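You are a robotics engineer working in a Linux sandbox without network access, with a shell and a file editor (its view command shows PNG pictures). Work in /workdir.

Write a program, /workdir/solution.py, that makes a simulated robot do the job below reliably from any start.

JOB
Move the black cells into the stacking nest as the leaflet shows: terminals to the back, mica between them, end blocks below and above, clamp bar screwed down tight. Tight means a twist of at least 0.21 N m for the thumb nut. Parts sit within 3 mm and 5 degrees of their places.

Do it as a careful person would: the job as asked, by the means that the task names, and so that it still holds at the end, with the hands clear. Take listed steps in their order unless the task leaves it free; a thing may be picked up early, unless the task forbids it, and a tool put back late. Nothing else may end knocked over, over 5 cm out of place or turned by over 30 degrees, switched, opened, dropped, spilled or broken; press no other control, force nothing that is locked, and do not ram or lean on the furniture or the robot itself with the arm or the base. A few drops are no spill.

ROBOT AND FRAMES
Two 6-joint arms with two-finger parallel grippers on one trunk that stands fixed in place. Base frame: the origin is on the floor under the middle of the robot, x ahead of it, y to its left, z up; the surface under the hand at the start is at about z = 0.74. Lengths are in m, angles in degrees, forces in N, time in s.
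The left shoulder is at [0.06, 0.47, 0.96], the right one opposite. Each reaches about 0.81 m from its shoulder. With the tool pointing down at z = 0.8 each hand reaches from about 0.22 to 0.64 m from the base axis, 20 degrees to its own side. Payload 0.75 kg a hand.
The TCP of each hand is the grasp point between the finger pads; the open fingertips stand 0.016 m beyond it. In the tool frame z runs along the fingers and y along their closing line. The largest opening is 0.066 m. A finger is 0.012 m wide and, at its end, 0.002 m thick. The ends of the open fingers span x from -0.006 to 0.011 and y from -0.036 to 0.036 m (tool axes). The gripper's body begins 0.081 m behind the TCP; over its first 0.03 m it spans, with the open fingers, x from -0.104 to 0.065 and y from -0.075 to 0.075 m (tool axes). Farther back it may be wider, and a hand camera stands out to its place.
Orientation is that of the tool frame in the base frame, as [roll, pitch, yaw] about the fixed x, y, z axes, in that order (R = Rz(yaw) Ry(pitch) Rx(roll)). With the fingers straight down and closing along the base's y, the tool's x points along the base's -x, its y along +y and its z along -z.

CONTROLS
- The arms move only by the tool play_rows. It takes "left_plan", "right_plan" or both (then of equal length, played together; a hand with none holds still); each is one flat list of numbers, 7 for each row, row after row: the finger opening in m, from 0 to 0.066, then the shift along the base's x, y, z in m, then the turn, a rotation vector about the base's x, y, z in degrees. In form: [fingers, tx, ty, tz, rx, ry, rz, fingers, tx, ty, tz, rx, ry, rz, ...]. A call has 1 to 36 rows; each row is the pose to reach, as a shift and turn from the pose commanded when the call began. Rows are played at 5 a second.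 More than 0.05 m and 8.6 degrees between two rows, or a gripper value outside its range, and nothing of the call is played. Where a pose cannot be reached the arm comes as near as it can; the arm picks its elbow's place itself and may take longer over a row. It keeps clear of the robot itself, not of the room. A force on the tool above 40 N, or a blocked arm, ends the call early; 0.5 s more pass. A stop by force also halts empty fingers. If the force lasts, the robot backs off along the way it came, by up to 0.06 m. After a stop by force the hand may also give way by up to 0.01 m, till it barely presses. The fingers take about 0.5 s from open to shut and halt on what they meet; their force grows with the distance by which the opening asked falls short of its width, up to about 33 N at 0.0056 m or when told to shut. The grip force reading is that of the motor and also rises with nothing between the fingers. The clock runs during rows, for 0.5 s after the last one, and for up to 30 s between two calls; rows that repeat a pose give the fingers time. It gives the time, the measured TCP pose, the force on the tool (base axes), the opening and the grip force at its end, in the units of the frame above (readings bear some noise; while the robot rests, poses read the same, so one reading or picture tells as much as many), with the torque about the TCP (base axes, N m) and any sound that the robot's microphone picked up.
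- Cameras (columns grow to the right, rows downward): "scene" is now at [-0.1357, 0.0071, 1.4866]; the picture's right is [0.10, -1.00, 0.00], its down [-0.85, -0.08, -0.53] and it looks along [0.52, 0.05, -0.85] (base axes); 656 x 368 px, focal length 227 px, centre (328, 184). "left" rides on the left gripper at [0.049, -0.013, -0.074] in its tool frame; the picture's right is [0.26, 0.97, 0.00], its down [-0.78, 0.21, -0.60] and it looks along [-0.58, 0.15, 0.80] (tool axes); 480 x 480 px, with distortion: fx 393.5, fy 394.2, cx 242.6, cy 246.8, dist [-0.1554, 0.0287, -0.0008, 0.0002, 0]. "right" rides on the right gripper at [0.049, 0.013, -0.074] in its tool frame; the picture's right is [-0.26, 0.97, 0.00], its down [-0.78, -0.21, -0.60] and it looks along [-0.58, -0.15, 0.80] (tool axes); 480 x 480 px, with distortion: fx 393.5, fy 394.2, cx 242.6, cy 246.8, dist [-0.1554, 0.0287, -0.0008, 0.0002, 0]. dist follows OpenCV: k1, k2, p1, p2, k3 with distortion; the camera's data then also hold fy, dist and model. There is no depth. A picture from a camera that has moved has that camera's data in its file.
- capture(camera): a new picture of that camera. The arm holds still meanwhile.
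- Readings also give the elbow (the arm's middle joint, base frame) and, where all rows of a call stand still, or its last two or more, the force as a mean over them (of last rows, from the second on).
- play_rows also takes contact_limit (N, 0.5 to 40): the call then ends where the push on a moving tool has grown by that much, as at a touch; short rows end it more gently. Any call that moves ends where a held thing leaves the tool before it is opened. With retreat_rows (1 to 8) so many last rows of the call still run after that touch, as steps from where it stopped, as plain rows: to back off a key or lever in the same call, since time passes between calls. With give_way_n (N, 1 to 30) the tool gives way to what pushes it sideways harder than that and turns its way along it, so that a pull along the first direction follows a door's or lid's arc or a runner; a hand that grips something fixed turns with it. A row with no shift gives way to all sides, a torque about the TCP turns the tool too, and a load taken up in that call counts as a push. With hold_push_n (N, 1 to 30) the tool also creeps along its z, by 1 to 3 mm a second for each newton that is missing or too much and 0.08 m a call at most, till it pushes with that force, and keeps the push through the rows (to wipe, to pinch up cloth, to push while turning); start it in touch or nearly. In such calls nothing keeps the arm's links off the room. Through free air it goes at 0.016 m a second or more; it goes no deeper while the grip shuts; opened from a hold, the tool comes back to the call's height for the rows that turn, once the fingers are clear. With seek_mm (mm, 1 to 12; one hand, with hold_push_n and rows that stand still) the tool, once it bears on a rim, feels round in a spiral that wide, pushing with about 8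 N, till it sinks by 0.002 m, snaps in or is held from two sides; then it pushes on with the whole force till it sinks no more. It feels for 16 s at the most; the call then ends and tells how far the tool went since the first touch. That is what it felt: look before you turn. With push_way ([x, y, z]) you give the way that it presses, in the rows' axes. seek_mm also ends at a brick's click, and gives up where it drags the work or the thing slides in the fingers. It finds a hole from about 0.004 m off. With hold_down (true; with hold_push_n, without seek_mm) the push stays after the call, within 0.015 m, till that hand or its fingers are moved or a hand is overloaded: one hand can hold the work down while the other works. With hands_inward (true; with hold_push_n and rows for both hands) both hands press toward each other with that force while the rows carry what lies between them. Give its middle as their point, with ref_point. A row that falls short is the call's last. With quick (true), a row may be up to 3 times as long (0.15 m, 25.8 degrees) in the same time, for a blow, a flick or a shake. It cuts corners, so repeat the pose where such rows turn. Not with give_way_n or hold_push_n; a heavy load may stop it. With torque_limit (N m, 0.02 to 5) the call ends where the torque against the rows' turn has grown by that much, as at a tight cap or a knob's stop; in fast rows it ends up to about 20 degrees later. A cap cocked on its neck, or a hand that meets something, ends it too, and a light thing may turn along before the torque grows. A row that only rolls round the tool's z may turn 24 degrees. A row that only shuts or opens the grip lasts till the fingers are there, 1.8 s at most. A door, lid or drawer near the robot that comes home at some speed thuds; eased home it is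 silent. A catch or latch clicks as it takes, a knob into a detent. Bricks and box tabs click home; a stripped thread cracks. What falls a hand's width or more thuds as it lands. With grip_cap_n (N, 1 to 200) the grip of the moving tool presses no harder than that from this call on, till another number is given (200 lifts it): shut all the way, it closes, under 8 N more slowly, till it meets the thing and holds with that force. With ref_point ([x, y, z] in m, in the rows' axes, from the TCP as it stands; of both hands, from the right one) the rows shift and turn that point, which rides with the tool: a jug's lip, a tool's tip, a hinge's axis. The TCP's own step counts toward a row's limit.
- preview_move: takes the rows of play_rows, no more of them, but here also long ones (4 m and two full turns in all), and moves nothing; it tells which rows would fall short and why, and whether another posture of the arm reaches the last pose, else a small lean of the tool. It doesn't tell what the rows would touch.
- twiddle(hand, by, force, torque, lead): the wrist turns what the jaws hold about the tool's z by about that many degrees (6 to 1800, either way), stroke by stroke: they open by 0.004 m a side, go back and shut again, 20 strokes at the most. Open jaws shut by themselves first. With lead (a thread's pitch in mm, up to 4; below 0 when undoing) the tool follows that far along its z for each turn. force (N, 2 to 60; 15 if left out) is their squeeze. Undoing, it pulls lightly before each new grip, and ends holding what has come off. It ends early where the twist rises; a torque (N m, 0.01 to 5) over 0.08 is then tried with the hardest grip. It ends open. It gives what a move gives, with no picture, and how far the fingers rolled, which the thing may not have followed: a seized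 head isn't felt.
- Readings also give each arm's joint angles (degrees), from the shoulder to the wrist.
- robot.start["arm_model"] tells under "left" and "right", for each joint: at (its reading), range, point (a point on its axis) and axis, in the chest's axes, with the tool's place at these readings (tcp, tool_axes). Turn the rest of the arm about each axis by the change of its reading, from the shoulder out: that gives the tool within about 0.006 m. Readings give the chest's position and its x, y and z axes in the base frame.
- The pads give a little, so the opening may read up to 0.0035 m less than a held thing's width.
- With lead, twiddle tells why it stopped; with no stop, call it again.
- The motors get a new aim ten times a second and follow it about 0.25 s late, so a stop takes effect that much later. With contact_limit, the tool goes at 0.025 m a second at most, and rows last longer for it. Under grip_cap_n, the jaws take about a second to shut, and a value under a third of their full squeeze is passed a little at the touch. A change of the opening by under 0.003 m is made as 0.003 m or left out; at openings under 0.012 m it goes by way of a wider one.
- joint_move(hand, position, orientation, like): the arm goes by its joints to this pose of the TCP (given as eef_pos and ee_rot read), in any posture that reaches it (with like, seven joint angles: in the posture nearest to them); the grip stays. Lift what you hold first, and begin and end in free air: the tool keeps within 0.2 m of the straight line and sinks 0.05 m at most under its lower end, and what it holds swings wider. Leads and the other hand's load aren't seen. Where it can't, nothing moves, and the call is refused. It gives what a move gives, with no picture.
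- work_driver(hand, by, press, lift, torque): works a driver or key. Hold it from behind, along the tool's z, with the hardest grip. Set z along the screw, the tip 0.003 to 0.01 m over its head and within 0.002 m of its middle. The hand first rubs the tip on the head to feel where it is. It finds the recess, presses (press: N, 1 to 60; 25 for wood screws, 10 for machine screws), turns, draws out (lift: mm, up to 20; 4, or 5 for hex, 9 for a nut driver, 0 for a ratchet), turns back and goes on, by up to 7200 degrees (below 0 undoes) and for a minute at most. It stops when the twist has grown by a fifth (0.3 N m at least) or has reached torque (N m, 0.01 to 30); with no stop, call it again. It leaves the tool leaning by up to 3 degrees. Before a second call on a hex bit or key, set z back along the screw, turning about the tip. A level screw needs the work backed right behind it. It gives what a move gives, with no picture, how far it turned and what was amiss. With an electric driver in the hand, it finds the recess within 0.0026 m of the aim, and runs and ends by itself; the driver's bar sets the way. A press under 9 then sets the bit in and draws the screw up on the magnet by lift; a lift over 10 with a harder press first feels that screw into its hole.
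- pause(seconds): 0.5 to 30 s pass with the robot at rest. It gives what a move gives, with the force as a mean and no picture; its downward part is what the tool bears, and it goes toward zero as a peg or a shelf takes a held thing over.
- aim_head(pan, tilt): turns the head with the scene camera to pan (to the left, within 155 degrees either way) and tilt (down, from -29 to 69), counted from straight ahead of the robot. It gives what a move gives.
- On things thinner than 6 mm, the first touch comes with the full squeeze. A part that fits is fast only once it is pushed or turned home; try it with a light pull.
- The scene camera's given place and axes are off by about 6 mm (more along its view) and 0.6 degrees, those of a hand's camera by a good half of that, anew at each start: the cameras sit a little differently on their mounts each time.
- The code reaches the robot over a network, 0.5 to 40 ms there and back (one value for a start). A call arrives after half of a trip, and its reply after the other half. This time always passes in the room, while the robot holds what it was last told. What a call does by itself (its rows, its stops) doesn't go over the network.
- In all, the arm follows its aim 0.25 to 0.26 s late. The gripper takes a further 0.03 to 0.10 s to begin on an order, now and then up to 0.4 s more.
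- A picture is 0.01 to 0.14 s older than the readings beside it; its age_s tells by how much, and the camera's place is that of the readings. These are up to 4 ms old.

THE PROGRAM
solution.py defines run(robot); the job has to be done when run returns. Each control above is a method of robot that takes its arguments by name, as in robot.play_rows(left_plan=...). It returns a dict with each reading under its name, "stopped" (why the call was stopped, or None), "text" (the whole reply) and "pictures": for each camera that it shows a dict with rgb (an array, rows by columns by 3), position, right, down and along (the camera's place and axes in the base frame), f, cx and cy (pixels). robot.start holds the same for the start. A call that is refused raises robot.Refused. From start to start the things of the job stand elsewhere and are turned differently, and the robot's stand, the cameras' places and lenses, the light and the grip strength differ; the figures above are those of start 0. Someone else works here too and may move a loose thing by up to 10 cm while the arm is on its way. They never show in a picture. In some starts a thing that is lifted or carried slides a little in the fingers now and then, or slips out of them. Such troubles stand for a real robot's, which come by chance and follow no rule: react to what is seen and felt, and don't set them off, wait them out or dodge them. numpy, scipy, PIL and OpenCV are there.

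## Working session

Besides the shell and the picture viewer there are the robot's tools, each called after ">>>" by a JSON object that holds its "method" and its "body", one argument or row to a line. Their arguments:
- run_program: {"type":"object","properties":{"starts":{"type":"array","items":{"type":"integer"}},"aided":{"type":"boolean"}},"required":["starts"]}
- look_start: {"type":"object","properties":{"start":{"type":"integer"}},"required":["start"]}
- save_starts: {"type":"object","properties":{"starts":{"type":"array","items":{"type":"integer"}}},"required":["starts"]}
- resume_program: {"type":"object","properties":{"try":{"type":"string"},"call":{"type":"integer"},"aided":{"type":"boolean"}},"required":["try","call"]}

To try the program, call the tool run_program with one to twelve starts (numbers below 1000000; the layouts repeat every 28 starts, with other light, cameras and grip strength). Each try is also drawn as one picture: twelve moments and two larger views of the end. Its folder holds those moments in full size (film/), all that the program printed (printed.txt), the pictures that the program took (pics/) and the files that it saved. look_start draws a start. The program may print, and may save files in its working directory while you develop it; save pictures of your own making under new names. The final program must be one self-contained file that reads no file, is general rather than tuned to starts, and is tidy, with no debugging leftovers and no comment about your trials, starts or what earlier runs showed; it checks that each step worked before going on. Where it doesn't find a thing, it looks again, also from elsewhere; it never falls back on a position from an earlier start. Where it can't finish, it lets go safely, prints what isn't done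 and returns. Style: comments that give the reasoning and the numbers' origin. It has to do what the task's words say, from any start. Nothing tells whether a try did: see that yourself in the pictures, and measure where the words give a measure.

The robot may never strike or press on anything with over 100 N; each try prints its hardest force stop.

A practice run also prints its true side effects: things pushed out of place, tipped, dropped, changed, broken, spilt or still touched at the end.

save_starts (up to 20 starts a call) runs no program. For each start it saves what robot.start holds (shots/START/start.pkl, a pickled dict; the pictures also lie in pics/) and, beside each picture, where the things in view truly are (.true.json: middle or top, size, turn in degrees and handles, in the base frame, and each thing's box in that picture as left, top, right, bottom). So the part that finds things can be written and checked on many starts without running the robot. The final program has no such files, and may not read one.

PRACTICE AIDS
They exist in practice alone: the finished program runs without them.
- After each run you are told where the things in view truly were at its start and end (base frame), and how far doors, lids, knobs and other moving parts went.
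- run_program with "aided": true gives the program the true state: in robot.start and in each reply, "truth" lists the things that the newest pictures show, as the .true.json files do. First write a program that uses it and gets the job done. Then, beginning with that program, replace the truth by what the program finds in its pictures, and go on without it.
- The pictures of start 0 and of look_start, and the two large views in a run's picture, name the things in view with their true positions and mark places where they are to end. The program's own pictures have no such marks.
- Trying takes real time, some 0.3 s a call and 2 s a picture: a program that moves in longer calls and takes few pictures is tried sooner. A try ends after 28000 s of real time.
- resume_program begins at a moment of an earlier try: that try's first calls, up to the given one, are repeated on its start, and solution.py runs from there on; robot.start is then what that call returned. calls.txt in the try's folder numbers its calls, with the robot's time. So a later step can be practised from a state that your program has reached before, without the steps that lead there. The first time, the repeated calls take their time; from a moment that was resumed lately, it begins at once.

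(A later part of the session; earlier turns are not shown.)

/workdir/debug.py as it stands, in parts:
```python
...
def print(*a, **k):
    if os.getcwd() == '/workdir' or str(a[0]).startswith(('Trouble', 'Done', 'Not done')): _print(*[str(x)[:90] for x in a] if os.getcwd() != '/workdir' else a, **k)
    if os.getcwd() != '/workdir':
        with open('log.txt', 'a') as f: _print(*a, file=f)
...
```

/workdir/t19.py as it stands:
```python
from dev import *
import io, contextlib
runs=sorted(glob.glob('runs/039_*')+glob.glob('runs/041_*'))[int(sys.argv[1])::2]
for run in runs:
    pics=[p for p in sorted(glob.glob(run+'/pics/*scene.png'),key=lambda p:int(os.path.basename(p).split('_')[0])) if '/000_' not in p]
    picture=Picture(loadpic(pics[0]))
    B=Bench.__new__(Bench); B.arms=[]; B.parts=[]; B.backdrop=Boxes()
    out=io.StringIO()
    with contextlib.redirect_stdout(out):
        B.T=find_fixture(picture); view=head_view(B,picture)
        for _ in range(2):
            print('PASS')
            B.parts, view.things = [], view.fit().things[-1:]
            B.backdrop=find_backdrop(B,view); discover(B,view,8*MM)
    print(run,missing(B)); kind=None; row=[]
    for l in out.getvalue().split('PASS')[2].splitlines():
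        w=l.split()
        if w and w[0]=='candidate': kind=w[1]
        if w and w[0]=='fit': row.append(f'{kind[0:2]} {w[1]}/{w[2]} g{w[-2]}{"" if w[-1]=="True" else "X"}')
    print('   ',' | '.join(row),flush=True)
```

```bash
cd /workdir; grep -v -E "head |candidate|  fit" runs/047_start178/log.txt | cut -c1-200
```

```text
CHECKPOINT 8 call 287 t=570.3,570.3 cpu=0
  look0 c289 right fix 243/332 d=[ 0.3  0.1  0.4  0.1 -0.   0.1] | 161/161 d=[0.  0.6 0.7 0.4 0.1 0.2]
    take mica right lean-0.0 tilt0.0 yaw0.0 x0.0 al0.0 d-4.0 off [ 1.8  0.3 31.5  0.2  0.3  0.2]
  look1 c293 right fix 187/293 d=[-0.1 -0.2 -0.3  0.   0.  -0. ] | 171/172 d=[ 0.1 -0.1  0.   0.1 -0.  -0.1]
    take mica right lean-0.0 tilt0.0 yaw0.0 x0.0 al0.0 d-4.0 off [ 1.3  1.  18.2  0.3  0.2  0.2]
    at grip [-0.5  0.5 -0.5 -0.1  0.1 -0. ] touch False F[0.2, -0.1, 2.2] T[-0.06, 0.09, 0.04] 
    opening 0.051 33.6
  look2 c297 right fix 167/219 d=[ 0.1 -0.   0.5 -0.   0.   0. ] | 164/166 d=[ 0.3 -0.1 -0.2 -1.  -0.1 -0.1]
    held lean-0.2 tilt1.0 yaw-0.1 x0.1 al0.9 d-5.1 at [-50.5, -203.8, 48.7, 0.6, -1.1, 3.0] 0.051
  look3 c299 right fix 202/216 d=[ 0.8 -0.3 -0.5  0.1 -0.1 -0.1] | 148/183 d=[ 0.1  0.  -0.   0.1 -0.1 -0. ]
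    held lean-0.2 tilt0.9 yaw-0.1 x0.0 al0.8 d-5.1 at [-2.9, 1.3, 179.9, 0.5, -41.0, -0.6] 0.051
  look4 c301 right fix 198/207 d=[ 0.1 -0.3  0.  -0.   0.  -0. ] | 153/184 d=[ 0.1  0.   0.   0.1 -0.  -0. ]
    held lean-0.3 tilt0.8 yaw-0.1 x0.0 al0.8 d-5.1 at [-2.8, 0.6, 180.5, 0.1, -40.9, 0.1] 0.051
    room [0.]
  look5 c303 right fix 200/224 d=[-0.1  0.2 -0.7 -0.   0.   0.1] | 143/180 d=[ 0.  -0.   0.1  0.1 -0.  -0. ]
    held lean-0.3 tilt0.7 yaw-0.1 x0.1 al0.7 d-5.0 at [-2.7, -0.2, 149.8, -2.8, -40.8, 4.4] 0.051
  look6 c305 right fix 152/178 d=[ 0.1  0.6  0.8  0.  -0.1  0. ] | 174/180 d=[ 0.   0.  -0.1  0.1 -0.   0. ]
    held lean-0.3 tilt0.6 yaw-0.1 x0.0 al0.7 d-5.1 at [0.5, -2.2, 125.9, -6.5, -40.8, 9.7] 0.051
  look7 c307 right fix 139/164 d=[ 0.1  0.  -0.  -0.   0.   0. ] | 179/182 d=[-0.1  0.  -0.   0.2 -2.   0.3]
    held lean-2.3 tilt0.4 yaw0.2 x0.0 al1.0 d-5.1 at [0.6, -2.0, 123.1, -6.9, -40.9, 10.1] 0.051
  look8 c309 right fix 126/161 d=[ 0.   0.  -0.1 -0.   0.   0. ] | 183/192 d=[-0.2  0.1 -0.  -0.1 -2.2  0.2]
    held lean-4.5 tilt0.4 yaw0.4 x-0.1 al1.4 d-5.1 at [1.0, -1.8, 124.0, -7.7, -41.4, 11.3] 0.051
Trouble: test
  look9 c312 right fix 283/310 d=[ 0.  -0.2 -0.2  0.   0.  -0. ] | 24/141 d=[-0.8 -0.8 -0.6  1.7 -1.9  1.8]
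    held lean-4.5 tilt0.4 yaw0.4 x-0.1 al1.4 d-5.1 at [-3.1, 3.2, 163.9, -5.1, -41.6, 6.9] 0.063
    lay mica [-140.0, -195.0, 11.5, -0.0, 0.0, 0.0] [1.3]
  look10 c314 right fix 154/203 d=[ 0.1  0.4  0.3  0.2  0.1 -0.1] | 4/101 d=[ 0.2  0.7  0.2 -0.2  1.3  0.3]
    held lean-4.5 tilt0.4 yaw0.4 x-0.1 al1.4 d-5.1 at [-139.0, -193.0, 42.5, 0.1, 0.3, -3.4] 0.063
  look11 c318 right fix 122/203 d=[ 0.2 -0.  -0.   0.1  0.1  0.1] | 1/134 d=[-0.2  0.8 -0.4  0.5  0.5  1.3]
    held lean-4.5 tilt0.4 yaw0.4 x-0.1 al1.4 d-5.1 at [-139.5, -194.4, 24.0, -0.0, 0.2, -3.6] 0.063
  look12 c322 right fix 126/209 d=[-0.1  0.1  0.2  0.   0.  -0. ] | 0/135 d=[-0.4  1.2 -0.7  0.3  0.5  1. ]
    held lean-4.5 tilt0.4 yaw0.4 x-0.1 al1.4 d-5.1 at [-140.1, -195.1, 24.1, -0.6, -0.1, -1.0] 0.063
      lower [-0.4 -0.5  0.4  0.1  0.5 -2.3] F[0.0, -0.5, 1.8] T[-0.03, 0.08, 0.05] 
    laid [-140.3, -195.5, 11.9, 0.1, 0.5, -2.3] F[0.0, -0.5, 1.8] T[-0.03, 0.08, 0.05] 
  look13 c326 right fix 74/126 d=[ 0.1  0.  -0.   0.  -0.   0. ] | 31/172 d=[ 0.5  0.8 -0.9  0.4 -0.1  0.1]
    rests [-140.3, -195.5, 11.5, 0.0, 0.0, -2.3] 0.18
  look14 c329 scene fix 625/780 d=[-6.4  4.5  4.3 -0.4 -0.4  0.1]
  look15 c331 left fix 165/184 d=[ 0.6  0.5  0.4  0.1 -0.4  0.4] | 153/180 d=[ 0.9  0.9 -0.1 -0.1  2.5 -0.6]
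  look16 c333 left fix 268/292 d=[-0.6 -0.2 -0.4 -0.   0.   0.1] | 105/108 d=[ 0.5  0.5  0.1 -0.2  0.9 -0. ]
  look17 c335 left fix 621/740 d=[ 0.2 -0.2 -0.5 -0.1  0.1  0. ] | 20/26 d=[-0.5 -0.7 -0.  -0.3  0.2 -0. ]
  look18 c338 right fix 208/229 d=[ 0.2 -1.  -0.5 -0.3  0.  -0.1] | 0/98 d=[ 0.  0.  0.  0. -0.  0.]
  look19 c341 left fix 287/335 d=[-0.5 -0.9  0.4  0.  -0.  -0.2] | 0/39 d=[-0. -0. -0.  0.  0. -0.]
    not confirmed mica [124.3, -22.7, 1.7, -0.0, -0.2, 0.3]
  look20 c344 right fix 543/698 d=[ 0.1  0.2  0.1 -0.1  0.2 -0.1] | 24/26 d=[-0.6  0.4  0.1 -0.1  0.   0.1]
  look21 c346 right fix 243/302 d=[ 0.  -1.7 -0.2 -0.3 -0.   0.1] | 102/102 d=[-0.2  0.4 -0.5  0.2  1.3  0.1]
  look22 c348 scene fix 687/813 d=[-6.1  4.5  4.7 -0.4 -0.4  0. ]
  look23 c350 right fix 228/249 d=[-0.5  0.2 -0.3 -0.1  0.1  0.1] | 0/101 d=[ 0.2  0.   0.   0.   0.  -0.1]
  look24 c353 left fix 319/367 d=[ 0.  -0.2  0.2  0.  -0.  -0. ] | 0/39 d=[-0. -0. -0.  0.  0. -0.]
    not confirmed mica [124.0, -22.8, 1.7, -0.0, -0.2, 0.1]
  look25 c355 left fix 332/380 d=[ 0.2 -0.  -0.   0.  -0.   0. ]
  look26 c357 left fix 148/160 d=[ 0.1  0.5  1.3  0.1 -0.2  0.2]
  look27 c359 left fix 484/568 d=[-0.1  0.3 -2.3 -0.  -0.2 -0. ]
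  look28 c361 left fix 572/723 d=[-0.4 -0.6  0.5  0.   0.2  0.1]
  look29 c364 right fix 243/266 d=[ 0.4 -0.1 -0.6  0.   0.   0.1]
  look30 c366 right fix 442/536 d=[-0.1 -0.5  0.3 -0.   0.  -0.1] | 62/64 d=[ 8.8 -1.   0.7  1.4 -1.6  2. ]
    missing []
CHECKPOINT 8 call 366 t=725.7,733.2 cpu=37
  look31 c368 right fix 437/522 d=[-0.   0.  -0.5 -0.   0.  -0. ] | 78/91 d=[ 8.6 -0.8  0.6  1.  -1.1  1.9]
    press -1.0 right lean-2.4 tilt0.4 yaw81.9 x16.7 al-0.6 d23.9 [4.0, -0.8, 113.3, 1.3, -36.5, 1.2] [[35.1 54.2 47.1  2.3 78.9 46.6]]
  look32 c370 right fix 193/240 d=[ 0.1  0.3 -0.1 -0.1  0.  -0. ] | 111/147 d=[ 7.8 -1.2  2.2  0.2 -0.7  1.6]
  look33 c374 right fix 130/167 d=[-0.   0.2  0.   0.  -0.  -0. ] | 109/128 d=[-0.2 -1.3  1.2  1.6 -1.7  0.8]
    pressed 0 [ 1.1  0.8  6.4  0.2 -0.4  0.3] F[-0.4, 0.5, 13.4] T[-0.13, 0.08, -0.03] 
    pressed 3 [ 0.1 -0.5  0.7 -0.  -0.1 -2.4] F[0.5, 0.2, 0.9] T[-0.03, 0.06, 0.02] 
    pressed 6 [ 0.  -1.1 -0.9 -0.2  0.2 -0.1] F[-0.9, -0.2, 2.1] T[-0.05, 0.06, 0.0] 
    pressed 9 [ 0.9  0.1  0.3 -0.  -0.2  0.1] F[1.0, 0.3, 1.2] T[-0.04, 0.13, -0.01] 
    pressed 12 [ 1.4  0.8  3.   0.1 -0.3  0.1] F[0.7, 1.3, 1.4] T[-0.02, 0.12, 0.0] 
    pressed 15 [-1.6 -1.4 -3.5 -0.3  0.3  0.2] F[-4.0, -2.1, 0.0] T[0.02, -0.03, 0.02] 
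    pressed 18 [ 0.4  0.2 -0.6 -0.  -0.2  0.1] F[-5.0, -3.2, -1.7] T[-0.06, 0.04, 0.01] 
    pressed 21 [ 1.2  0.7  3.2 -0.  -0.3 -0. ] F[-5.4, -4.1, -0.6] T[0.1, -0.08, -0.02] 
  look34 c385 right fix 453/545 d=[-0.1 -0.4 -0.1 -0.1  0.   0. ] | 29/35 d=[0.2 0.6 0.2 0.2 0.2 0.1]
CHECKPOINT 9 call 385 t=725.7,756.9 cpu=40
Not done: the nuts aren't both tight. A cell isn't in place. A mica isn't in place. A block isn't in place. A bar isn't in place. A nut isn't in place.
```

```bash
cd /workdir; python - <<'E'
import glob,re
for f in sorted(glob.glob('runs/0[34][0-9]_*/log.txt')):
    L=open(f).read().splitlines()
    if not any(l.startswith('Done') for l in L): continue
    n=best=tot=0; last=None
    for l in L:
        if l.startswith('Trouble'): n+=1; tot+=1; best=max(best,n)
        if l.startswith('CHECKPOINT'):
            k=l.split()[1]
            if k!=last: n=0
            last=k
    if best>=2: print(f,best,tot)
E
(python t19.py 0 > tmp/r0.txt &  python t19.py 1 > tmp/r1.txt; wait); grep -h runs tmp/r0.txt tmp/r1.txt; grep -h -o -E "nu [0-9]+/[0-9]+ g-?[0-9]+X?" tmp/r0.txt tmp/r1.txt | sort | uniq -c | sort -k4 | awk '{printf "%s %s %s; ",$1,$3,$4}'
```

```text
runs/039_start110/log.txt 4 8
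runs/039_start113/log.txt 4 4
runs/039_start87/log.txt 9 12
runs/041_start152/log.txt 10 11
runs/041_start154/log.txt 2 3
runs/044_start171/log.txt 2 2
runs/044_start183/log.txt 3 3
runs/044_start187/log.txt 2 2
runs/039_start101 ['nut']
runs/039_start108 []
runs/039_start113 []
runs/039_start68 []
runs/039_start84 []
runs/039_start97 []
runs/041_start141 []
runs/041_start148 []
runs/041_start153 []
runs/041_start155 []
runs/041_start158 []
runs/041_start164 []
runs/039_start104 ['bar']
runs/039_start110 []
runs/039_start66 []
runs/039_start71 []
runs/039_start87 ['nut']
runs/039_start98 []
runs/041_start143 []
runs/041_start152 []
runs/041_start154 []
runs/041_start157 ['nut']
runs/041_start160 []
runs/041_start166 []
1 2/9 g-1; 1 0/11 g-11X; 1 3/7 g-1X; 1 1/3 g-2; 1 2/6 g-2X; 2 1/4 g-2X; 1 1/5 g-3X; 1 2/7 g-3X; 1 3/9 g-3X; 1 5/13 g-3X; 1 6/15 g-3X; 1 7/17 g-3X; 1 3/8 g-4; 1 0/4 g-4X; 1 3/10 g-4X; 2 2/8 g-4X; 1 1/7 g-5X; 1 0/7 g-7X; 1 0/8 g-8X; 1 1/2 g0X; 1 2/4 g0X; 1 3/6 g0X; 1 5/10 g0X; 1 6/12 g0X; 1 4/7 g1; 1 11/11 g10; 1 13/13 g13; 1 14/14 g14; 1 15/16 g14; 1 15/15 g15; 1 17/17 g17; 1 20/20 g20; 1 21/21 g21; 1 23/25 g22; 1 20/21 g23; 1 23/23 g23; 1 22/23 g24; 1 22/23 g25; 1 23/24 g25; 1 24/25 g25; 1 29/30 g26; 1 23/23 g27; 1 26/26 g27; 1 27/27 g27; 1 27/29 g27; 3 28/28 g28; 2 28/28 g29; 12 29/29 g29; 1 3/4 g2X; 6 30/30 g30; 1 7/7 g7; 1 9/9 g9; 
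```

```bash
cd /workdir; cat src/i_screw.py src/d_reach.py
```

```text
# ---------------------------------------------------------------------------
# Screwing a nut down: stroke by stroke, the hand turning about the stud.
# ---------------------------------------------------------------------------
NUT_SET, NUT_HOME = 174.5 * MM, 166 * MM                # height of a nut's middle on the stud's end, and on the bar
PITCH = 1.25 * MM                       # M8
TIGHT, WRIST_FRICTION = 0.21, 0.07      # N m; the second is what a turn in free air reads
STROKE_STEP = 6                         # degrees between the poses of a stroke
NUT_JAWS = 44 * MM


def stroke_for(bench, nut):
    """The arm and its grips along the longest clockwise stroke, of half a turn at most, that it can make with ease."""
    best = (-np.inf, None, None)
    for arm, lean in itertools.product(bench.arms, range(-45, 46, 3)):
        grips = make_grips("nut", [0], [lean], [0], skews=range(540, 0, -STROKE_STEP))[0]
        tools = pose(nut.T[:3, 3]) @ grips
        cost = np.maximum(*(strain(bench, arm, raised(tools, h), bench.obstacles(nut), NUT_JAWS) for h in (0, 15 * MM)))
        for count in range(7, 32, 4):
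            worst = np.lib.stride_tricks.sliding_window_view(cost, count).max(1)
            merit, first = np.log(count) - worst.min() - 0.01 * abs(lean), worst.argmin()
            if merit > best[0]:
                best = (merit, arm, grips[first:first + count])
    if best[1] is None:
        raise Trouble("a nut on its stud is out of reach")
    return best[1:]


def screw_down(bench, nut):
    """Turn a nut that sits on its stud down on the bar, and tighten it."""
    _, y, z = apply(inv(bench.T), nut.T[:3, 3])
    nut.T = bench.T @ shift(0, np.sign(y) * STUD_Y, z)
    arm, grips = stroke_for(bench, nut)

    def tools(some, height=0.0):
        return raised(pose(nut.T[:3, 3]) @ grips[some], height)

    def look():
        """Measure how far down the nut is; in all other ways the stud holds it."""
        before, nut.sd = nut.T, spread([0.3, 0.3, 2], 0.2)
        bench.look(arm, nut)
        say('nut', rel(bench, nut.T), nut.share)  # DEV
        nut.T = raised(before, nut.T[2, 3] - before[2, 3])

    def expect(there):
        if not there:
            nut.placed = False
            raise Trouble("a nut isn't on its stud")

    bench.use(arm)
    for height in (25 * MM, 15 * MM):
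        come_over(bench, arm, tools(0, height), NUT_JAWS)
        look()
    expect(nut.share > 0.3)
    firm, twists = 0, []                # how many strokes of the final tightening are left, and what they have read
    for n in range(int(1.5 * (NUT_SET - NUT_HOME) / PITCH * 360 / STROKE_STEP / (len(grips) - 1)) + 12):
        check(arm.settle(tools(0), spread([1.2, 1.2, 2.2], 2), pace=0.5), "reaching for a nut")
        arm.fingers(0.0, 3)
        expect(abs(arm.opening - nut.size[0]) < 5 * MM)
        # The hand bears down by a millimetre, so that the thread takes.
        gripped, path = apply(arm.tool, TIP), arm.angles(tools(slice(1, None), min(arm.tool[2, 3] - tools(0)[2, 3], 2 * MM) - MM))
        if not firm:
            stopped = arm.follow(path, free=False, torque_limit=TIGHT + 0.04)
        elif firm > 1:
            # The pads slip round the nut at 0.3 to 0.5 N m, so this can't strip the thread. Brisk strokes get the most out of them.
            stopped = arm.follow(path[:10], pace=2, free=False, quick=True)
        else:                           # by single steps over one of the nut's twelve corners, to read the twist that it holds
            for q in path[:7]:
                check(arm.follow(q[None], pace=0.3, free=False), "tightening a nut")
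                twists.append(arm.reply[arm.name + "_torque"][2])
            stopped, nut.tight = None, sorted(twists)[-2] > TIGHT + WRIST_FRICTION
            say('twists', twists)  # DEV
        # On a nut that has come home one pad may slip and the other roll the hand off sideways.
        held_up = stopped or np.linalg.norm(apply(arm.tool, TIP) - gripped) > 7 * MM
        reached = np.linalg.norm(arm.angles(tools(slice(None))) - arm.q, axis=1).argmin()
        say('stroke', n, firm, force(arm)[:80], (apply(arm.tool, TIP) - gripped) * 1000, reached, len(path))  # DEV
        arm.fingers(NUT_JAWS, 2)
        if nut.tight:
            break
        nut.T = raised(nut.T, -PITCH * STROKE_STEP * reached / 360 * (not firm))
        if held_up:
            check(bench.rise(arm, 15 * MM), "leaving a nut")
        check(arm.follow(arm.angles(tools(slice(reached, None, -1), 15 * MM if held_up else MM))), "turning back")
        if held_up or n % 4 == 0:
            look()
        if firm:
            firm -= 1
        elif held_up and nut.T[2, 3] < BENCH_Z + NUT_HOME + 2.5 * MM:   # higher up it is cocked, or the hand is off its axis
            firm = 5
    check(bench.rise(arm, 20 * MM), "leaving a nut")
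    if not nut.tight:
        raise Trouble("a nut doesn't get tight")


# ---------------------------------------------------------------------------
# Reach and room. An arm's six angles are: swing of the shoulder, slope of the
# upper arm from the vertical, bend of the elbow, and the wrist's roll, pitch and
# roll. Lengths and ranges are those of robot.start["arm_model"].
# ---------------------------------------------------------------------------
UPPER_ARM, FOREARM, HAND = 0.3059, 0.3, 0.1997
LOWEST = np.array([-150, -60, 11, -172, 15, -172])      # the controller straightens the elbow to 10 degrees only
HIGHEST = np.array([150, 81.2, 150, 172, 123, 172])
SPARE = np.array([5, 1, 4, 5, 5, 5])                    # what a plan leaves of each range for corrections


def turns(axis, degrees):
    """Rotation matrices about one axis for an array of angles."""
    c, s = np.cos(np.radians(np.ravel(degrees))), np.sin(np.radians(np.ravel(degrees)))
    i, j = {"x": (1, 2), "y": (2, 0), "z": (0, 1)}[axis]
    R = np.tile(np.eye(3), (len(c), 1, 1))
    R[:, i, i], R[:, i, j], R[:, j, i], R[:, j, j] = c, -s, s, c
    return R


def poses(p, R):
    T = np.tile(np.eye(4), (len(R), 1, 1))
    T[:, :3, :3], T[:, :3, 3] = R, p
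    return T


def forward(shoulder, q):
    """For rows of angles: poses of the tool, of the link before its roll, and of the forearm at the wrist."""
    q = np.atleast_2d(q)
    swing = turns("z", q[:, 0])
    fore = swing @ turns("y", q[:, 1] + q[:, 2])
    wrist = shoulder + UPPER_ARM * (swing @ turns("y", q[:, 1]))[:, :, 2] + FOREARM * fore[:, :, 2]
    fore = fore @ turns("z", q[:, 3])
    link = fore @ turns("y", q[:, 4])
    tcp = wrist + HAND * link[:, :, 2]
    return poses(tcp, link @ turns("z", q[:, 5])), poses(tcp, link), poses(wrist, fore)


def backward(shoulder, T, straightest=0.0):
    """Rows of angles for tool poses, elbow up. Where the elbow would be straighter than asked, the tool falls short."""
    T = np.reshape(T, (-1, 4, 4))
    w = T[:, :3, 3] - HAND * T[:, :3, 2] - shoulder
    bend = np.arccos(np.clip(((w ** 2).sum(1) - UPPER_ARM ** 2 - FOREARM ** 2) / (2 * UPPER_ARM * FOREARM), -1, 1))
    bend = np.maximum(bend, np.radians(straightest))
    slope = (np.arctan2(np.hypot(w[:, 0], w[:, 1]), w[:, 2])
             - np.arctan2(FOREARM * np.sin(bend), UPPER_ARM + FOREARM * np.cos(bend)))
    q = np.degrees([np.arctan2(w[:, 1], w[:, 0]), slope, bend])
    M = (turns("z", q[0]) @ turns("y", q[1] + q[2])).transpose(0, 2, 1) @ T[:, :3, :3]
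    wrist = [np.arctan2(M[:, 1, 2], M[:, 0, 2]), np.arccos(np.clip(M[:, 2, 2], -1, 1)), np.arctan2(M[:, 2, 1], -M[:, 2, 0])]
    return np.vstack([q, np.degrees(wrist)]).T


class Boxes:
    """Boxes for the check of room: their poses and half sizes."""

    def __init__(self, T=(), half=()):
        self.T, self.half = np.reshape(T, (-1, 4, 4)), np.reshape(half, (-1, 3))

    @classmethod
    def of(cls, *ranges):
        """From ranges of x, y and z in mm."""
        ranges = np.array(ranges, float) * MM
        return cls([pose(r.mean(1)) for r in ranges], abs(ranges[:, :, 1] - ranges[:, :, 0]) / 2)

    def at(self, T):
        return Boxes(T @ self.T, self.half)

    def __add__(self, other):
        return Boxes(np.concatenate([self.T, other.T]), np.concatenate([self.half, other.half]))

    def widened(self, margin):
        return Boxes(self.T, self.half + (margin, margin, 0))

    def top(self, points):
        """The height of the highest box over or under each point."""
        top = np.full(points.shape[:-1], -1.0)
        for T, half in zip(self.T, self.half):
            local, up = (points - T[:3, 3]) @ T[:3, :3], T[2, :3] + 1e-9
            ends = (np.sign(up) * half - local) / up, (-np.sign(up) * half - local) / up
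            leave, enter = ends[0].min(-1), ends[1].max(-1)
            top = np.where(enter < leave, np.maximum(top, points[..., 2] + leave), top)
        return top


def gaps(T, moving, fixed, far=0.03):
    """The least distance, up to far, between boxes carried to each pose T and fixed ones; below 0 they overlap."""
    A = (np.reshape(T, (-1, 1, 4, 4)) @ moving.T)
    least = np.full(len(A), far)
    if not len(fixed.T):
        return least
    span_a = (abs(A[..., :3, :3]) @ moving.half[:, :, None])[..., 0]
    span_b = (abs(fixed.T[:, :3, :3]) @ fixed.half[:, :, None])[..., 0]
    near = np.ones(A.shape[:2] + (len(fixed.T),), bool)
    for k in range(3):
        near &= abs(A[:, :, None, k, 3] - fixed.T[:, k, 3]) < span_a[:, :, None, k] + span_b[:, k] + far
    n, i, j = np.nonzero(near)
    # Two boxes are apart along one of 15 axes: their own, and those across an edge of each.
    back = A[n, i, :3, :3].transpose(0, 2, 1)
    R, t = back @ fixed.T[j, :3, :3], back @ (fixed.T[j, :3, 3:] - A[n, i, :3, 3:])
    theirs = R.transpose(0, 2, 1)
    across = np.cross(np.eye(3)[:, None], theirs[:, None]).reshape(-1, 9, 3)
    axes = np.concatenate([np.broadcast_to(np.eye(3), R.shape), theirs, across], 1)
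    apart = (abs(axes @ t) - abs(axes) @ moving.half[i, :, None] - abs(axes @ R) @ fixed.half[j, :, None])[..., 0]
    length = np.linalg.norm(axes, axis=2)
    np.minimum.at(least, n, np.where(length > 1e-3, apart / (length + 1e-9), -1).max(1, initial=-1))
    return least


def finger_boxes(opening):
    """The fingers in the tool's frame, without their last 6 mm: those are meant to come close to things."""
    half = opening / 2 / MM
    steps = (((-4, 11), (1, 6), (0, 10)), ((-9, 14), (2, 12), (-12, 0)), ((-16, 18), (3, 20), (-27, -12)),
             ((-25, 25), (5, 26), (-50, -27)), ((-19, 19), (5, 26), (-72, -50)))
    return Boxes.of(*((x, (s * (half + y[0]), s * (half + y[1])), z) for x, y, z in steps for s in (-1, 1)))


def body_boxes(side):
    """The rest of the hand in its tool frame, as the other hand's camera measured it."""
    body = Boxes.of(((-19, 19), (-75, 75), (-97, -72)), ((-37, 14), (-15, 15), (-135, -72)),
                    ((19, 50), (-side * 20, -side * 6), (-90, -78)))
    housing = Boxes.of(((-24, 45), (-23, 23), (-13, 13))).at(shift(-85 * MM, 0, -113 * MM) @ turn("y", 25))
    camera = Boxes.of(((-8, 8), (-side * 26, -side * 3), (-8, 8))).at(shift(54 * MM, 0, -80 * MM) @ turn("y", -36))
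    return body + housing + camera


def fixture_boxes():
    """The bench and what stands fixed on it."""
    ranges = [((-600, 600), (-900, 900), (-50, 0)), ((-69, 69), (-121, 123), (0, 9)),
              ((-152, 129), (123, 462), (0, 9)), ((-55, 55), (-117, 117), (0, 22))]
    for sx, sy in itertools.product((-1, 1), repeat=2):
        ranges += [((sx * 27, sx * 38.5), (sy * 63.4, sy * 80), (22, 151)), ((sx * 16.4, sx * 27), (sy * 74.7, sy * 80), (22, 151)),
                   ((sx * 38, sx * 52), (sy * 69, sy * 74), (22, 70))]
    for y in (-97, 97):
        ranges += [((-8, 8), (y - 8.5, y + 8.5), (22, 145)), ((-4, 4), (y - 4, y + 4), (145, 171))]
    ranges += [((-119, 105), (y + s * inner, y + s * 80), (0, top))
               for y in (207, 380) for s in (-1, 1) for inner, top in ((53, 16), (76, 20))]
    ranges += [((-170, 145), (y - 4.5, y + 4.5), (0, 10)) for y in RAILS]
    return Boxes.of(*ranges)


FIXTURE_BOXES = fixture_boxes()
DECK = Boxes.of(((-300, 178), (-600, 600), (0, 838)))   # the robot's own body, as far as preview_move keeps the hands off it
LINK_BOXES = Boxes.of(((-34, 13), (-15, 15), (-168, -132)), ((-34, 2), (-25, 25), (-168, -132)),
                      ((-20, 13), (-25, 25), (-215, -168)))
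FOREARM_BOXES = Boxes.of(((-19, 19), (-24, 24), (-300, 15)))
TIP = np.array([4, 0, 15.7]) * MM       # between the fingers' ends, in the tool's frame
```

```bash
cd /workdir; for s in 183 171; do f=runs/044_start$s/log.txt; n=$(grep -n "Trouble" $f | head -1 | cut -d: -f1); m=$(grep -n "Trouble" $f | tail -1 | cut -d: -f1); echo == $s; sed -n "$((n-14)),$((m+60))p" $f | grep -v -E "head |candidate|  fit|look[0-9]+ .*(scene|left)" | cut -c1-190; done
```

```text
== 183
    to seat 0.0 [0. 0. 0. 0. 0.] fall 2
    held lean21.5 tilt2.3 yaw0.6 x-0.7 al-5.6 d-4.9 at [1.8, 0.3, 169.9, -0.1, 0.2, -0.3] 0.0515
    held lean21.5 tilt2.2 yaw0.6 x-0.7 al-5.6 d-5.0 at [-0.7, 0.6, 163.6, 0.2, 0.3, -0.2] 0.0515
      lower [-0.4 -1.2  0.6 -0.2 -0.3 -0.1] F[0.8, 0.1, -1.1] T[0.09, 0.06, 0.0] 
    held lean21.5 tilt2.2 yaw0.7 x-0.7 al-5.6 d-5.0 at [-0.3, -0.4, 145.2, -0.2, -0.1, -0.2] 0.0515
    entered 13 13 [-0.3 -0.4  0.2 -0.2 -0.1 -0.2]
      lower [ 0.1 -1.  -0.4 -0.2 -0.2  0.1] F[1.0, -0.7, -1.4] T[0.1, 0.05, -0.07] 
    release [-0.2, -1.3, 127.4, -0.2, -0.1, 0.1] F[1.0, -0.7, -1.4] T[0.1, 0.05, -0.07]  room [9.1] [-39.2  58.4  42.4 -18.8  68.9  57.5]
    rests [-0.3, -0.8, 124.5, -0.9, -0.9, -0.2] 0.77
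CHECKPOINT 12 call 405 t=842.9,808.1 cpu=222
Trouble: no block is within reach
  look119 c414 right fix 557/618 d=[-0.1  0.6 -1.   0.2  0.1  0.2] | 26/26 d=[-0.3 -0.5  0.1  0.   0.1  0.1]
  look120 c416 right fix 131/138 d=[ 0.8  0.3  1.7  0.1 -0.4  0.1] | 88/93 d=[ 1.8  1.8 -1.4 -0.9  4.2  0.2]
    missing []
CHECKPOINT 12 call 416 t=867.3,877.2 cpu=230
    tow 3.7222732655124364 lean30.0 tilt0.0 yaw103.1 x-0.0 al-48.8 d6.0 [-15.5 -58.    0. ] [186.6, -199.8, 4.6, -0.1, 4.3, 11.5] [179.6, -256.9, 6.0, 0.0, 0.0, 1.9]
  look121 c418 right fix 0/0 d=[ 1.3  0.6  3.1  0.2 -0.4 -0. ] | 154/169 d=[ 1.9  1.5 -0.6 -0.1  1.   0. ]
  look122 c422 right fix 0/0 d=[ 0.1  0.4  1.2  0.1 -0.1  0. ] | 153/167 d=[ 0.5 -0.  -0.3  0.   0.3 -0. ]
    towed [ 4.9  0.3 52.1  1.6 -4.2  0.1] F[-9.4, -3.7, 3.2] T[-0.01, 0.01, -0.01] 
    towed [ 0.3 -1.4  4.8  0.1 -0.3 -0.1] F[10.1, 3.4, -2.1] T[-0.03, 0.05, 0.01] 
  look123 c427 right fix 180/201 d=[ 0.4  0.6 -1.5 -0.2 -0.  -0. ] | 57/59 d=[0.9 3.5 0.9 0.1 0.1 0.3]
    lies [183.7, -201.5, 10.2, -2.0, 8.3, 9.7]
  look124 c429 right fix 30/36 d=[ 1.  -0.8  2.6  0.2 -0.2 -0.2] | 107/126 d=[ 2.3  2.5 -0.9 -0.   0.5  1.6]
Trouble: the block can't be taken as it lies
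  look127 c438 right fix 545/603 d=[-0.3 -0.2 -1.6 -0.1  0.2  0.2] | 26/26 d=[-0.4  0.   0.1  0.  -0.   0.1]
  look128 c440 right fix 128/132 d=[ 1.   0.3  1.2  0.1 -0.4  0.1] | 90/96 d=[ 0.  -1.4 -1.4 -0.6  4.   0.1]
    missing []
CHECKPOINT 12 call 440 t=924.8,934.8 cpu=241
    tow 3.663666674737379 lean30.0 tilt0.0 yaw103.2 x0.0 al-48.8 d6.0 [-15.5 -58.    0. ] [186.1, -200.4, 4.6, 0.2, 4.0, 11.4] [179.0, -257.6, 6.0, 0.0, 0.0, 1.8]
  look129 c442 right fix 0/0 d=[ 1.3  0.8  3.5  0.3 -0.4 -0. ] | 126/130 d=[ 3.4  1.9 -0.7 -1.1  1.  -1.4]
  look130 c446 right fix 0/0 d=[ 0.6  0.4  1.1  0.2 -0.1 -0. ] | 99/99 d=[-0.6  0.3 -0.1 -0.4 -0.6 -0.1]
    towed [ 1.   0.5 31.4  1.2 -2.2 -0. ] F[-0.5, -0.5, 2.1] T[-0.02, 0.11, 0.0] 
    towed [-2.3 -1.7 -0.1  0.1  0.2  0.2] F[8.6, 2.6, -3.0] T[0.01, 0.08, 0.01] 
  look131 c451 right fix 171/198 d=[-0.1  0.1 -1.4 -0.2  0.1  0.1] | 63/65 d=[2.3 4.8 0.5 0.1 0.5 0.5]
    lies [183.2, -216.0, 4.5, -1.4, 4.4, 8.5]
  look132 c453 right fix 34/36 d=[ 0.7 -0.7  1.8  0.2 -0.1 -0.2] | 120/133 d=[-0.6  0.3 -0.8  0.4  0.6  1.2]
Trouble: the block can't be taken as it lies
  look135 c462 right fix 532/601 d=[-0.3 -0.3 -1.3 -0.1  0.2  0.2] | 26/26 d=[0.1 0.1 0.1 0.1 0.  0.1]
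  look136 c464 right fix 128/131 d=[ 1.   0.3  0.8  0.1 -0.4  0.1] | 92/94 d=[ 0.8 -0.1 -1.9 -0.5  3.9 -0.2]
    missing []
CHECKPOINT 12 call 464 t=982.2,992.2 cpu=253
    tow 4.906238125050136 lean25.0 tilt0.0 yaw103.9 x0.0 al-48.8 d6.0 [  -0. -120.    0.] [183.3, -215.7, 4.1, 0.1, 3.9, 9.5] [188.9, -335.2, 6.0, 0.0, 0.0, 4.0]
  look137 c466 right fix 0/0 d=[ 1.1  0.6  2.6  0.2 -0.3 -0. ] | 103/106 d=[ 1.5  0.4 -0.5 -0.2  0.9 -0.2]
  look138 c470 right fix 0/0 d=[-0.  -0.2 -0.3 -0.   0.  -0. ] | 145/149 d=[-0.3 -0.   0.1  0.1 -0.5  0.1]
    towed [ 1.1  0.3  8.7  0.3 -0.2 -0.1] F[-6.1, -2.7, 11.6] T[-0.04, 0.16, -0.04] 
    towed [-0.7 10.1  8.3  0.6 -0.3  0.9] F[5.5, 2.2, 1.6] T[0.01, 0.03, 0.01] 
  look139 c475 right fix 117/131 d=[ 0.4  0.2  0.   0.  -0.2  0.1] | 84/94 d=[-2.  10.9 -2.3 -1.4  2.8  3.4]
    lies [186.8, -324.3, 3.7, -1.1, 3.0, 7.3]
  look140 c477 right fix 30/45 d=[ 0.6  0.3  1.   0.1 -0.1 -0.1] | 195/210 d=[-1.  -0.2 -1.1  0.2 -0.5  0.7]
    take block right lean-35.0 tilt0.0 yaw-20.0 x1.9 al-15.0 d-1.7 off [ 0.6  1.3 30.7  2.9  1.1  0.8]
  look141 c480 right fix 18/25 d=[-0.2 -0.5 -0.4 -0.1 -0.   0.1] | 197/215 d=[-0.2 -0.4 -0.5 -0.1 -0.1  0.1]
    take block right lean-35.0 tilt0.0 yaw-20.0 x1.9 al-15.0 d-1.2 off [ 0.4  1.3 18.6  0.2  0.4  0. ]
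    at grip [-1.9 -1.3  0.6  0.4  0.7  0.2] touch True F[-8.6, -2.8, 8.3] T[-0.07, -0.1, -0.02] 
    opening 0.0518 32.8
  look142 c484 right fix 30/53 d=[ 0.4  0.4  0.8  0.1 -0.1  0. ] | 186/204 d=[ 5.5 -1.3  3.9  1.3 -0.2 -2.2]
    held lean-35.6 tilt0.3 yaw-2.6 x0.2 al-22.9 d-0.8 at [184.1, -316.3, 29.8, -0.7, 0.9, -8.9] 0.0518
    to seat 0.2 [0. 0. 0. 0. 0.] fall 5
  look143 c486 right fix 242/263 d=[-0.7 -1.1 -2.1 -0.4  0.6  0. ] | 167/188 d=[ 0.2 -0.  -0.1  0.   0.   0. ]
    held lean-35.6 tilt0.2 yaw-2.6 x0.2 al-23.0 d-1.0 at [-9.1, -4.4, 160.2, -1.5, 1.5, 0.7] 0.0518
  look144 c490 right fix 288/315 d=[ 0.  -0.1 -0.1 -0.1 -0.   0. ] | 141/162 d=[ 0.   0.   0.  -0.  -0.1  0. ]
    held lean-35.6 tilt0.3 yaw-2.5 x0.2 al-23.0 d-1.0 at [-0.5, -3.1, 158.7, -0.5, 0.2, -0.0] 0.0518
  look145 c494 right fix 285/322 d=[-0.   0.2 -0.3 -0.   0.   0. ] | 127/155 d=[-0. -0.  0. -0. -0. -0.]
    held lean-35.7 tilt0.3 yaw-2.5 x0.2 al-23.0 d-1.0 at [2.6, 1.1, 167.6, 0.7, -0.3, -0.4] 0.0518
  look146 c498 right fix 294/324 d=[-0.  -0.1  0.3  0.   0.  -0. ] | 138/165 d=[-0.  0.  0. -0. -0. -0.]
    held lean-35.7 tilt0.3 yaw-2.5 x0.2 al-23.0 d-1.0 at [0.8, -1.3, 163.3, -0.2, 0.1, 0.1] 0.0518
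      lower [-0.5  0.  -0.8  0.2  0.  -0. ] F[2.6, 1.8, 0.8] T[-0.12, 0.03, -0.01] 
  look147 c500 right fix 321/348 d=[ 0.   0.2 -0.  -0.1 -0.1  0.1] | 129/155 d=[-0.1  0.   0.  -0.  -0.   0. ]
    held lean-35.8 tilt0.3 yaw-2.5 x0.2 al-22.9 d-0.9 at [-0.8, -0.6, 143.0, 0.1, 0.0, -0.0] 0.0518
    entered 14 13 [-0.8 -0.6 -1.   0.1  0.  -0. ]
    release [-0.8, -0.6, 143.0, 0.1, 0.0, -0.0] F[2.6, 1.8, 0.8] T[-0.12, 0.03, -0.01]  room [8.5] [ 40.7  57.2  46.3  34.5  53.6 124.9]
  look148 c503 right fix 505/555 d=[-0.4  0.1 -0.  -0.  -0.   0. ] | 93/116 d=[ 0.1 -0.1 -3.2  0.9 -0.2 -0.3]
    rests [0.1, -0.1, 135.8, 0.9, -0.2, -0.3] 0.77
CHECKPOINT 13 call 504 t=982.2,1056.0 cpu=269
    take bar left lean21.0 tilt0.0 yaw0.0 x0.0 al-0.0 d-2.0 off [ 3.2  2.4 31.   0.2  1.   0.4]
    take bar left lean21.0 tilt0.0 yaw0.0 x-0.0 al0.0 d-2.0 off [ 0.3  0.8 18.5  0.1  0.3  0.2]
    at grip [ 0.2 -1.1  0.8  0.  -0.1 -0.2] touch False F[0.7, -0.6, 2.7] T[0.1, 0.05, -0.02] 
    opening 0.0234 32.9
== 171
    rests [0.7, -1.3, 124.6, -1.1, 0.7, 0.0] 0.73
CHECKPOINT 12 call 400 t=825.2,787.0 cpu=223
  look118 c403 right fix 20/35 d=[ 1.8 -1.3  4.8 -0.2 -0.9  0.2] | 120/130 d=[ 5.3  3.8 -1.5  0.5  1.8  3.2]
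    take block right lean50.0 tilt5.0 yaw160.0 x3.0 al-59.9 d1.9 off [ 6.2 20.2 34.3  1.1  4.4  2.7]
  look119 c405 right fix 5/13 d=[ 1.6 -0.2 -0.2  0.2  0.2 -0.2] | 102/122 d=[-1.7  0.2  0.4 -0.5 -1.6 -1. ]
    take block right lean50.0 tilt5.0 yaw160.0 x3.2 al-60.0 d1.9 off [ 9.   2.4 23.6  0.9  0.8  0.4]
  look120 c409 right fix 20/34 d=[-1.3  0.6  0.3  0.1  0.4 -0. ] | 111/129 d=[-1.5  0.3  0.5 -0.4 -0.2 -0.6]
    take block right lean45.0 tilt0.0 yaw160.0 x2.7 al-45.0 d-2.1 off [ 0.5 16.6 20.4  3.3  5.6  0.7]
  look121 c411 right fix 16/31 d=[-0.1 -0.4  2.  -0.3 -0.4  0.3] | 133/152 d=[ 2.3  0.7 -0.2  0.5  0.8  1.4]
    take block right lean45.0 tilt5.0 yaw160.0 x2.6 al-30.0 d1.1 off [ 2.3 17.9 16.8  0.5  3.7  1.1]
  look122 c413 right fix 11/13 d=[ 0.   0.6 -1.2 -0.1 -0.2  0.1] | 128/140 d=[-0.5 -1.5 -0.7 -0.2  0.2 -0.1]
    take block right lean45.0 tilt5.0 yaw160.0 x2.6 al-30.0 d1.6 off [ 0.7  2.4 18.1  0.1  0.3  0.2]
    at grip [ 3.9  3.9 12.3  2.   0.4 -1.8] touch True F[3.0, 0.3, 12.2] T[0.21, 0.42, 0.04] 
Trouble: the fingers didn't get down beside the block
  look125 c429 right fix 485/553 d=[-1.   0.2 -1.9 -0.2  0.4  0.1] | 23/26 d=[-0.8 -2.5  0.1 -0.2  0.1  0. ]
  look126 c431 right fix 114/122 d=[ 0.6  0.9  1.6  0.2 -0.3  0.1] | 82/91 d=[ 1.6 -0.6 -1.8  0.9 11.8 -0.1]
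    missing []
CHECKPOINT 12 call 431 t=881.4,890.9 cpu=233
    tow 2.0948478479042336 lean30.0 tilt0.0 yaw111.9 x-0.0 al-48.8 d6.0 [-26.  15.   0.] [194.8, -196.7, 2.7, 1.6, 12.7, 1.8] [179.8, -182.3, 6.0, 0.0, 0.0, -10.9]
  look127 c433 right fix 0/0 d=[ 1.5  0.7  3.3  0.2 -0.5 -0. ] | 135/138 d=[-0.7  0.2 -0.6  0.3  0.8 -1.1]
  look128 c435 right fix 0/0 d=[ 0.5  0.4  0.3  0.1 -0.1 -0. ] | 142/146 d=[-0.6 -0.4  0.1 -0.  -0.5 -0. ]
    towed [ 3.5  1.4  9.4  0.3 -0.8  0.3] F[-5.6, -2.0, 12.5] T[-0.14, 0.13, 0.02] 
    towed [ 7.2 -5.4  9.8  0.2 -1.2 -0.4] F[7.3, 2.5, 0.8] T[-0.03, 0.12, 0.01] 
  look129 c440 right fix 144/166 d=[-0.6 -0.  -0.9 -0.1  0.2  0.2] | 90/104 d=[ 4.  -6.  -5.   2.5 11.5  7. ]
    lies [183.7, -188.3, 1.0, 1.2, 11.7, -3.8]
Trouble: the block is still out of reach
  look133 c451 right fix 139/159 d=[-0.2 -0.1  0.2  0.  -0.1  0. ] | 78/94 d=[-4.1  0.6 -1.6 -0.   3.1 -1.1]
    missing []
CHECKPOINT 12 call 451 t=931.9,936.4 cpu=242
  look134 c453 right fix 101/108 d=[ 0.8  0.7  1.9  0.2 -0.1 -0. ] | 196/213 d=[-0.4 -1.2 -0.5  0.4 -0.3 -0. ]
    take block right lean-40.0 tilt-0.0 yaw-13.3 x1.6 al-15.0 d-2.1 off [ 1.5  2.5 32.2  0.3  3.1  6.4]
  look135 c455 right fix 108/126 d=[ 0.2 -0.  -0.   0.1 -0.  -0. ] | 184/208 d=[-0.  -0.  -0.7 -0.7  0.  -0.1]
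    take block right lean-40.0 tilt-0.0 yaw-13.3 x1.6 al-15.0 d-1.5 off [ 0.6  0.7 19.2  0.9  0.2  0.2]
    at grip [ 1.1 -1.8  1.2  0.7  0.2 -0.1] touch True F[-2.9, -4.6, 11.4] T[0.04, 0.36, 0.32] 
    opening 0.0517 33.1
  look136 c460 right fix 110/122 d=[-0.1 -0.  -0.3 -0.1  0.1  0.1] | 182/194 d=[ 4.5 -1.   3.5  2.  -0.  -1.3]
    held lean-40.9 tilt-0.7 yaw-2.3 x0.1 al-21.4 d-0.1 at [183.1, -183.3, 32.5, -0.6, 0.7, -16.2] 0.0517
    to seat 0.3 [0. 0. 0. 0. 0.] fall 5
  look137 c462 right fix 296/317 d=[-0.9 -0.5 -1.6 -0.2  0.3  0. ] | 127/144 d=[ 1.5 -0.1  0.1 -0.3  0.9 -0.4]
    held lean-40.1 tilt-0.2 yaw-2.4 x0.1 al-22.6 d-0.6 at [-2.3, -3.5, 162.2, -0.1, 0.2, 0.3] 0.0517
  look138 c466 right fix 297/329 d=[-0.2  0.2  0.1 -0.  -0.   0. ] | 110/121 d=[-0.   0.   0.1 -0.  -0.   0. ]
    held lean-40.1 tilt-0.2 yaw-2.3 x0.1 al-22.6 d-0.6 at [0.5, -0.6, 163.4, -0.1, -0.2, -0.2] 0.0517
      lower [-1.1  1.1  0.9  0.3  0.2  0. ] F[0.3, 0.8, 1.0] T[-0.12, 0.03, -0.01] 
  look139 c468 right fix 353/366 d=[ 0.1  0.4 -0.  -0.1 -0.1  0.1] | 133/150 d=[-0.1 -0.  -0.  -0.1 -0.1  0. ]
    held lean-40.2 tilt-0.1 yaw-2.3 x0.2 al-22.5 d-0.6 at [-0.9, 0.4, 144.7, 0.1, 0.1, 0.0] 0.0517
    entered 12 13 [-0.9  0.4  0.7  0.1  0.1  0. ]
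    release [-0.9, 0.4, 144.7, 0.1, 0.1, 0.0] F[0.3, 0.8, 1.0] T[-0.12, 0.03, -0.01]  room [8.8] [ 39.9  55.7  50.8  40.9  49.1 115. ]
  look140 c471 right fix 551/582 d=[-0.3 -0.  -0.1 -0.   0.   0. ] | 89/112 d=[ 0.7 -0.  -0.7  3.2  0.8 -0.9]
    rests [0.7, -0.0, 138.3, 3.2, 0.8, -0.9] 0.76
CHECKPOINT 13 call 472 t=931.9,974.9 cpu=255
    take bar left lean18.0 tilt0.0 yaw180.0 x-0.0 al-6.0 d-2.0 off [ 2.9  1.9 30.5  0.2  2.7  0.2]
    take bar left lean18.0 tilt0.0 yaw180.0 x0.0 al-6.0 d-2.0 off [ 0.5  1.7 19.6  0.1  0.9  0.3]
    at grip [ 0.2 -1.   1.2 -0.1 -0.1  0. ] touch False F[-3.1, 4.4, 1.3] T[0.09, 0.02, -0.01] 
    opening 0.0234 33.0
    held lean18.0 tilt0.2 yaw179.9 x0.3 al-6.4 d-2.0 at [-113.2, 3.7, 38.8, 0.2, 0.2, -0.1] 0.0234
    to seat 0.0 [  0.   0.   0.   0. 180.] fall 1
    held lean18.0 tilt0.2 yaw179.9 x0.3 al-6.4 d-2.1 at [-0.2, 1.3, 186.8, -0.3, -0.2, -179.9] 0.0234
    held lean18.1 tilt0.2 yaw179.9 x0.3 al-6.4 d-2.1 at [0.3, 0.9, 186.0, -0.1, 0.2, 179.8] 0.0234
    held lean18.0 tilt0.2 yaw179.9 x0.3 al-6.4 d-2.1 at [-0.4, 0.9, 183.6, -0.1, -0.0, 179.8] 0.0234
    held lean18.0 tilt0.2 yaw179.9 x0.3 al-6.4 d-2.1 at [-0.7, 0.4, 182.0, 0.0, -0.0, 179.8] 0.0234
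```

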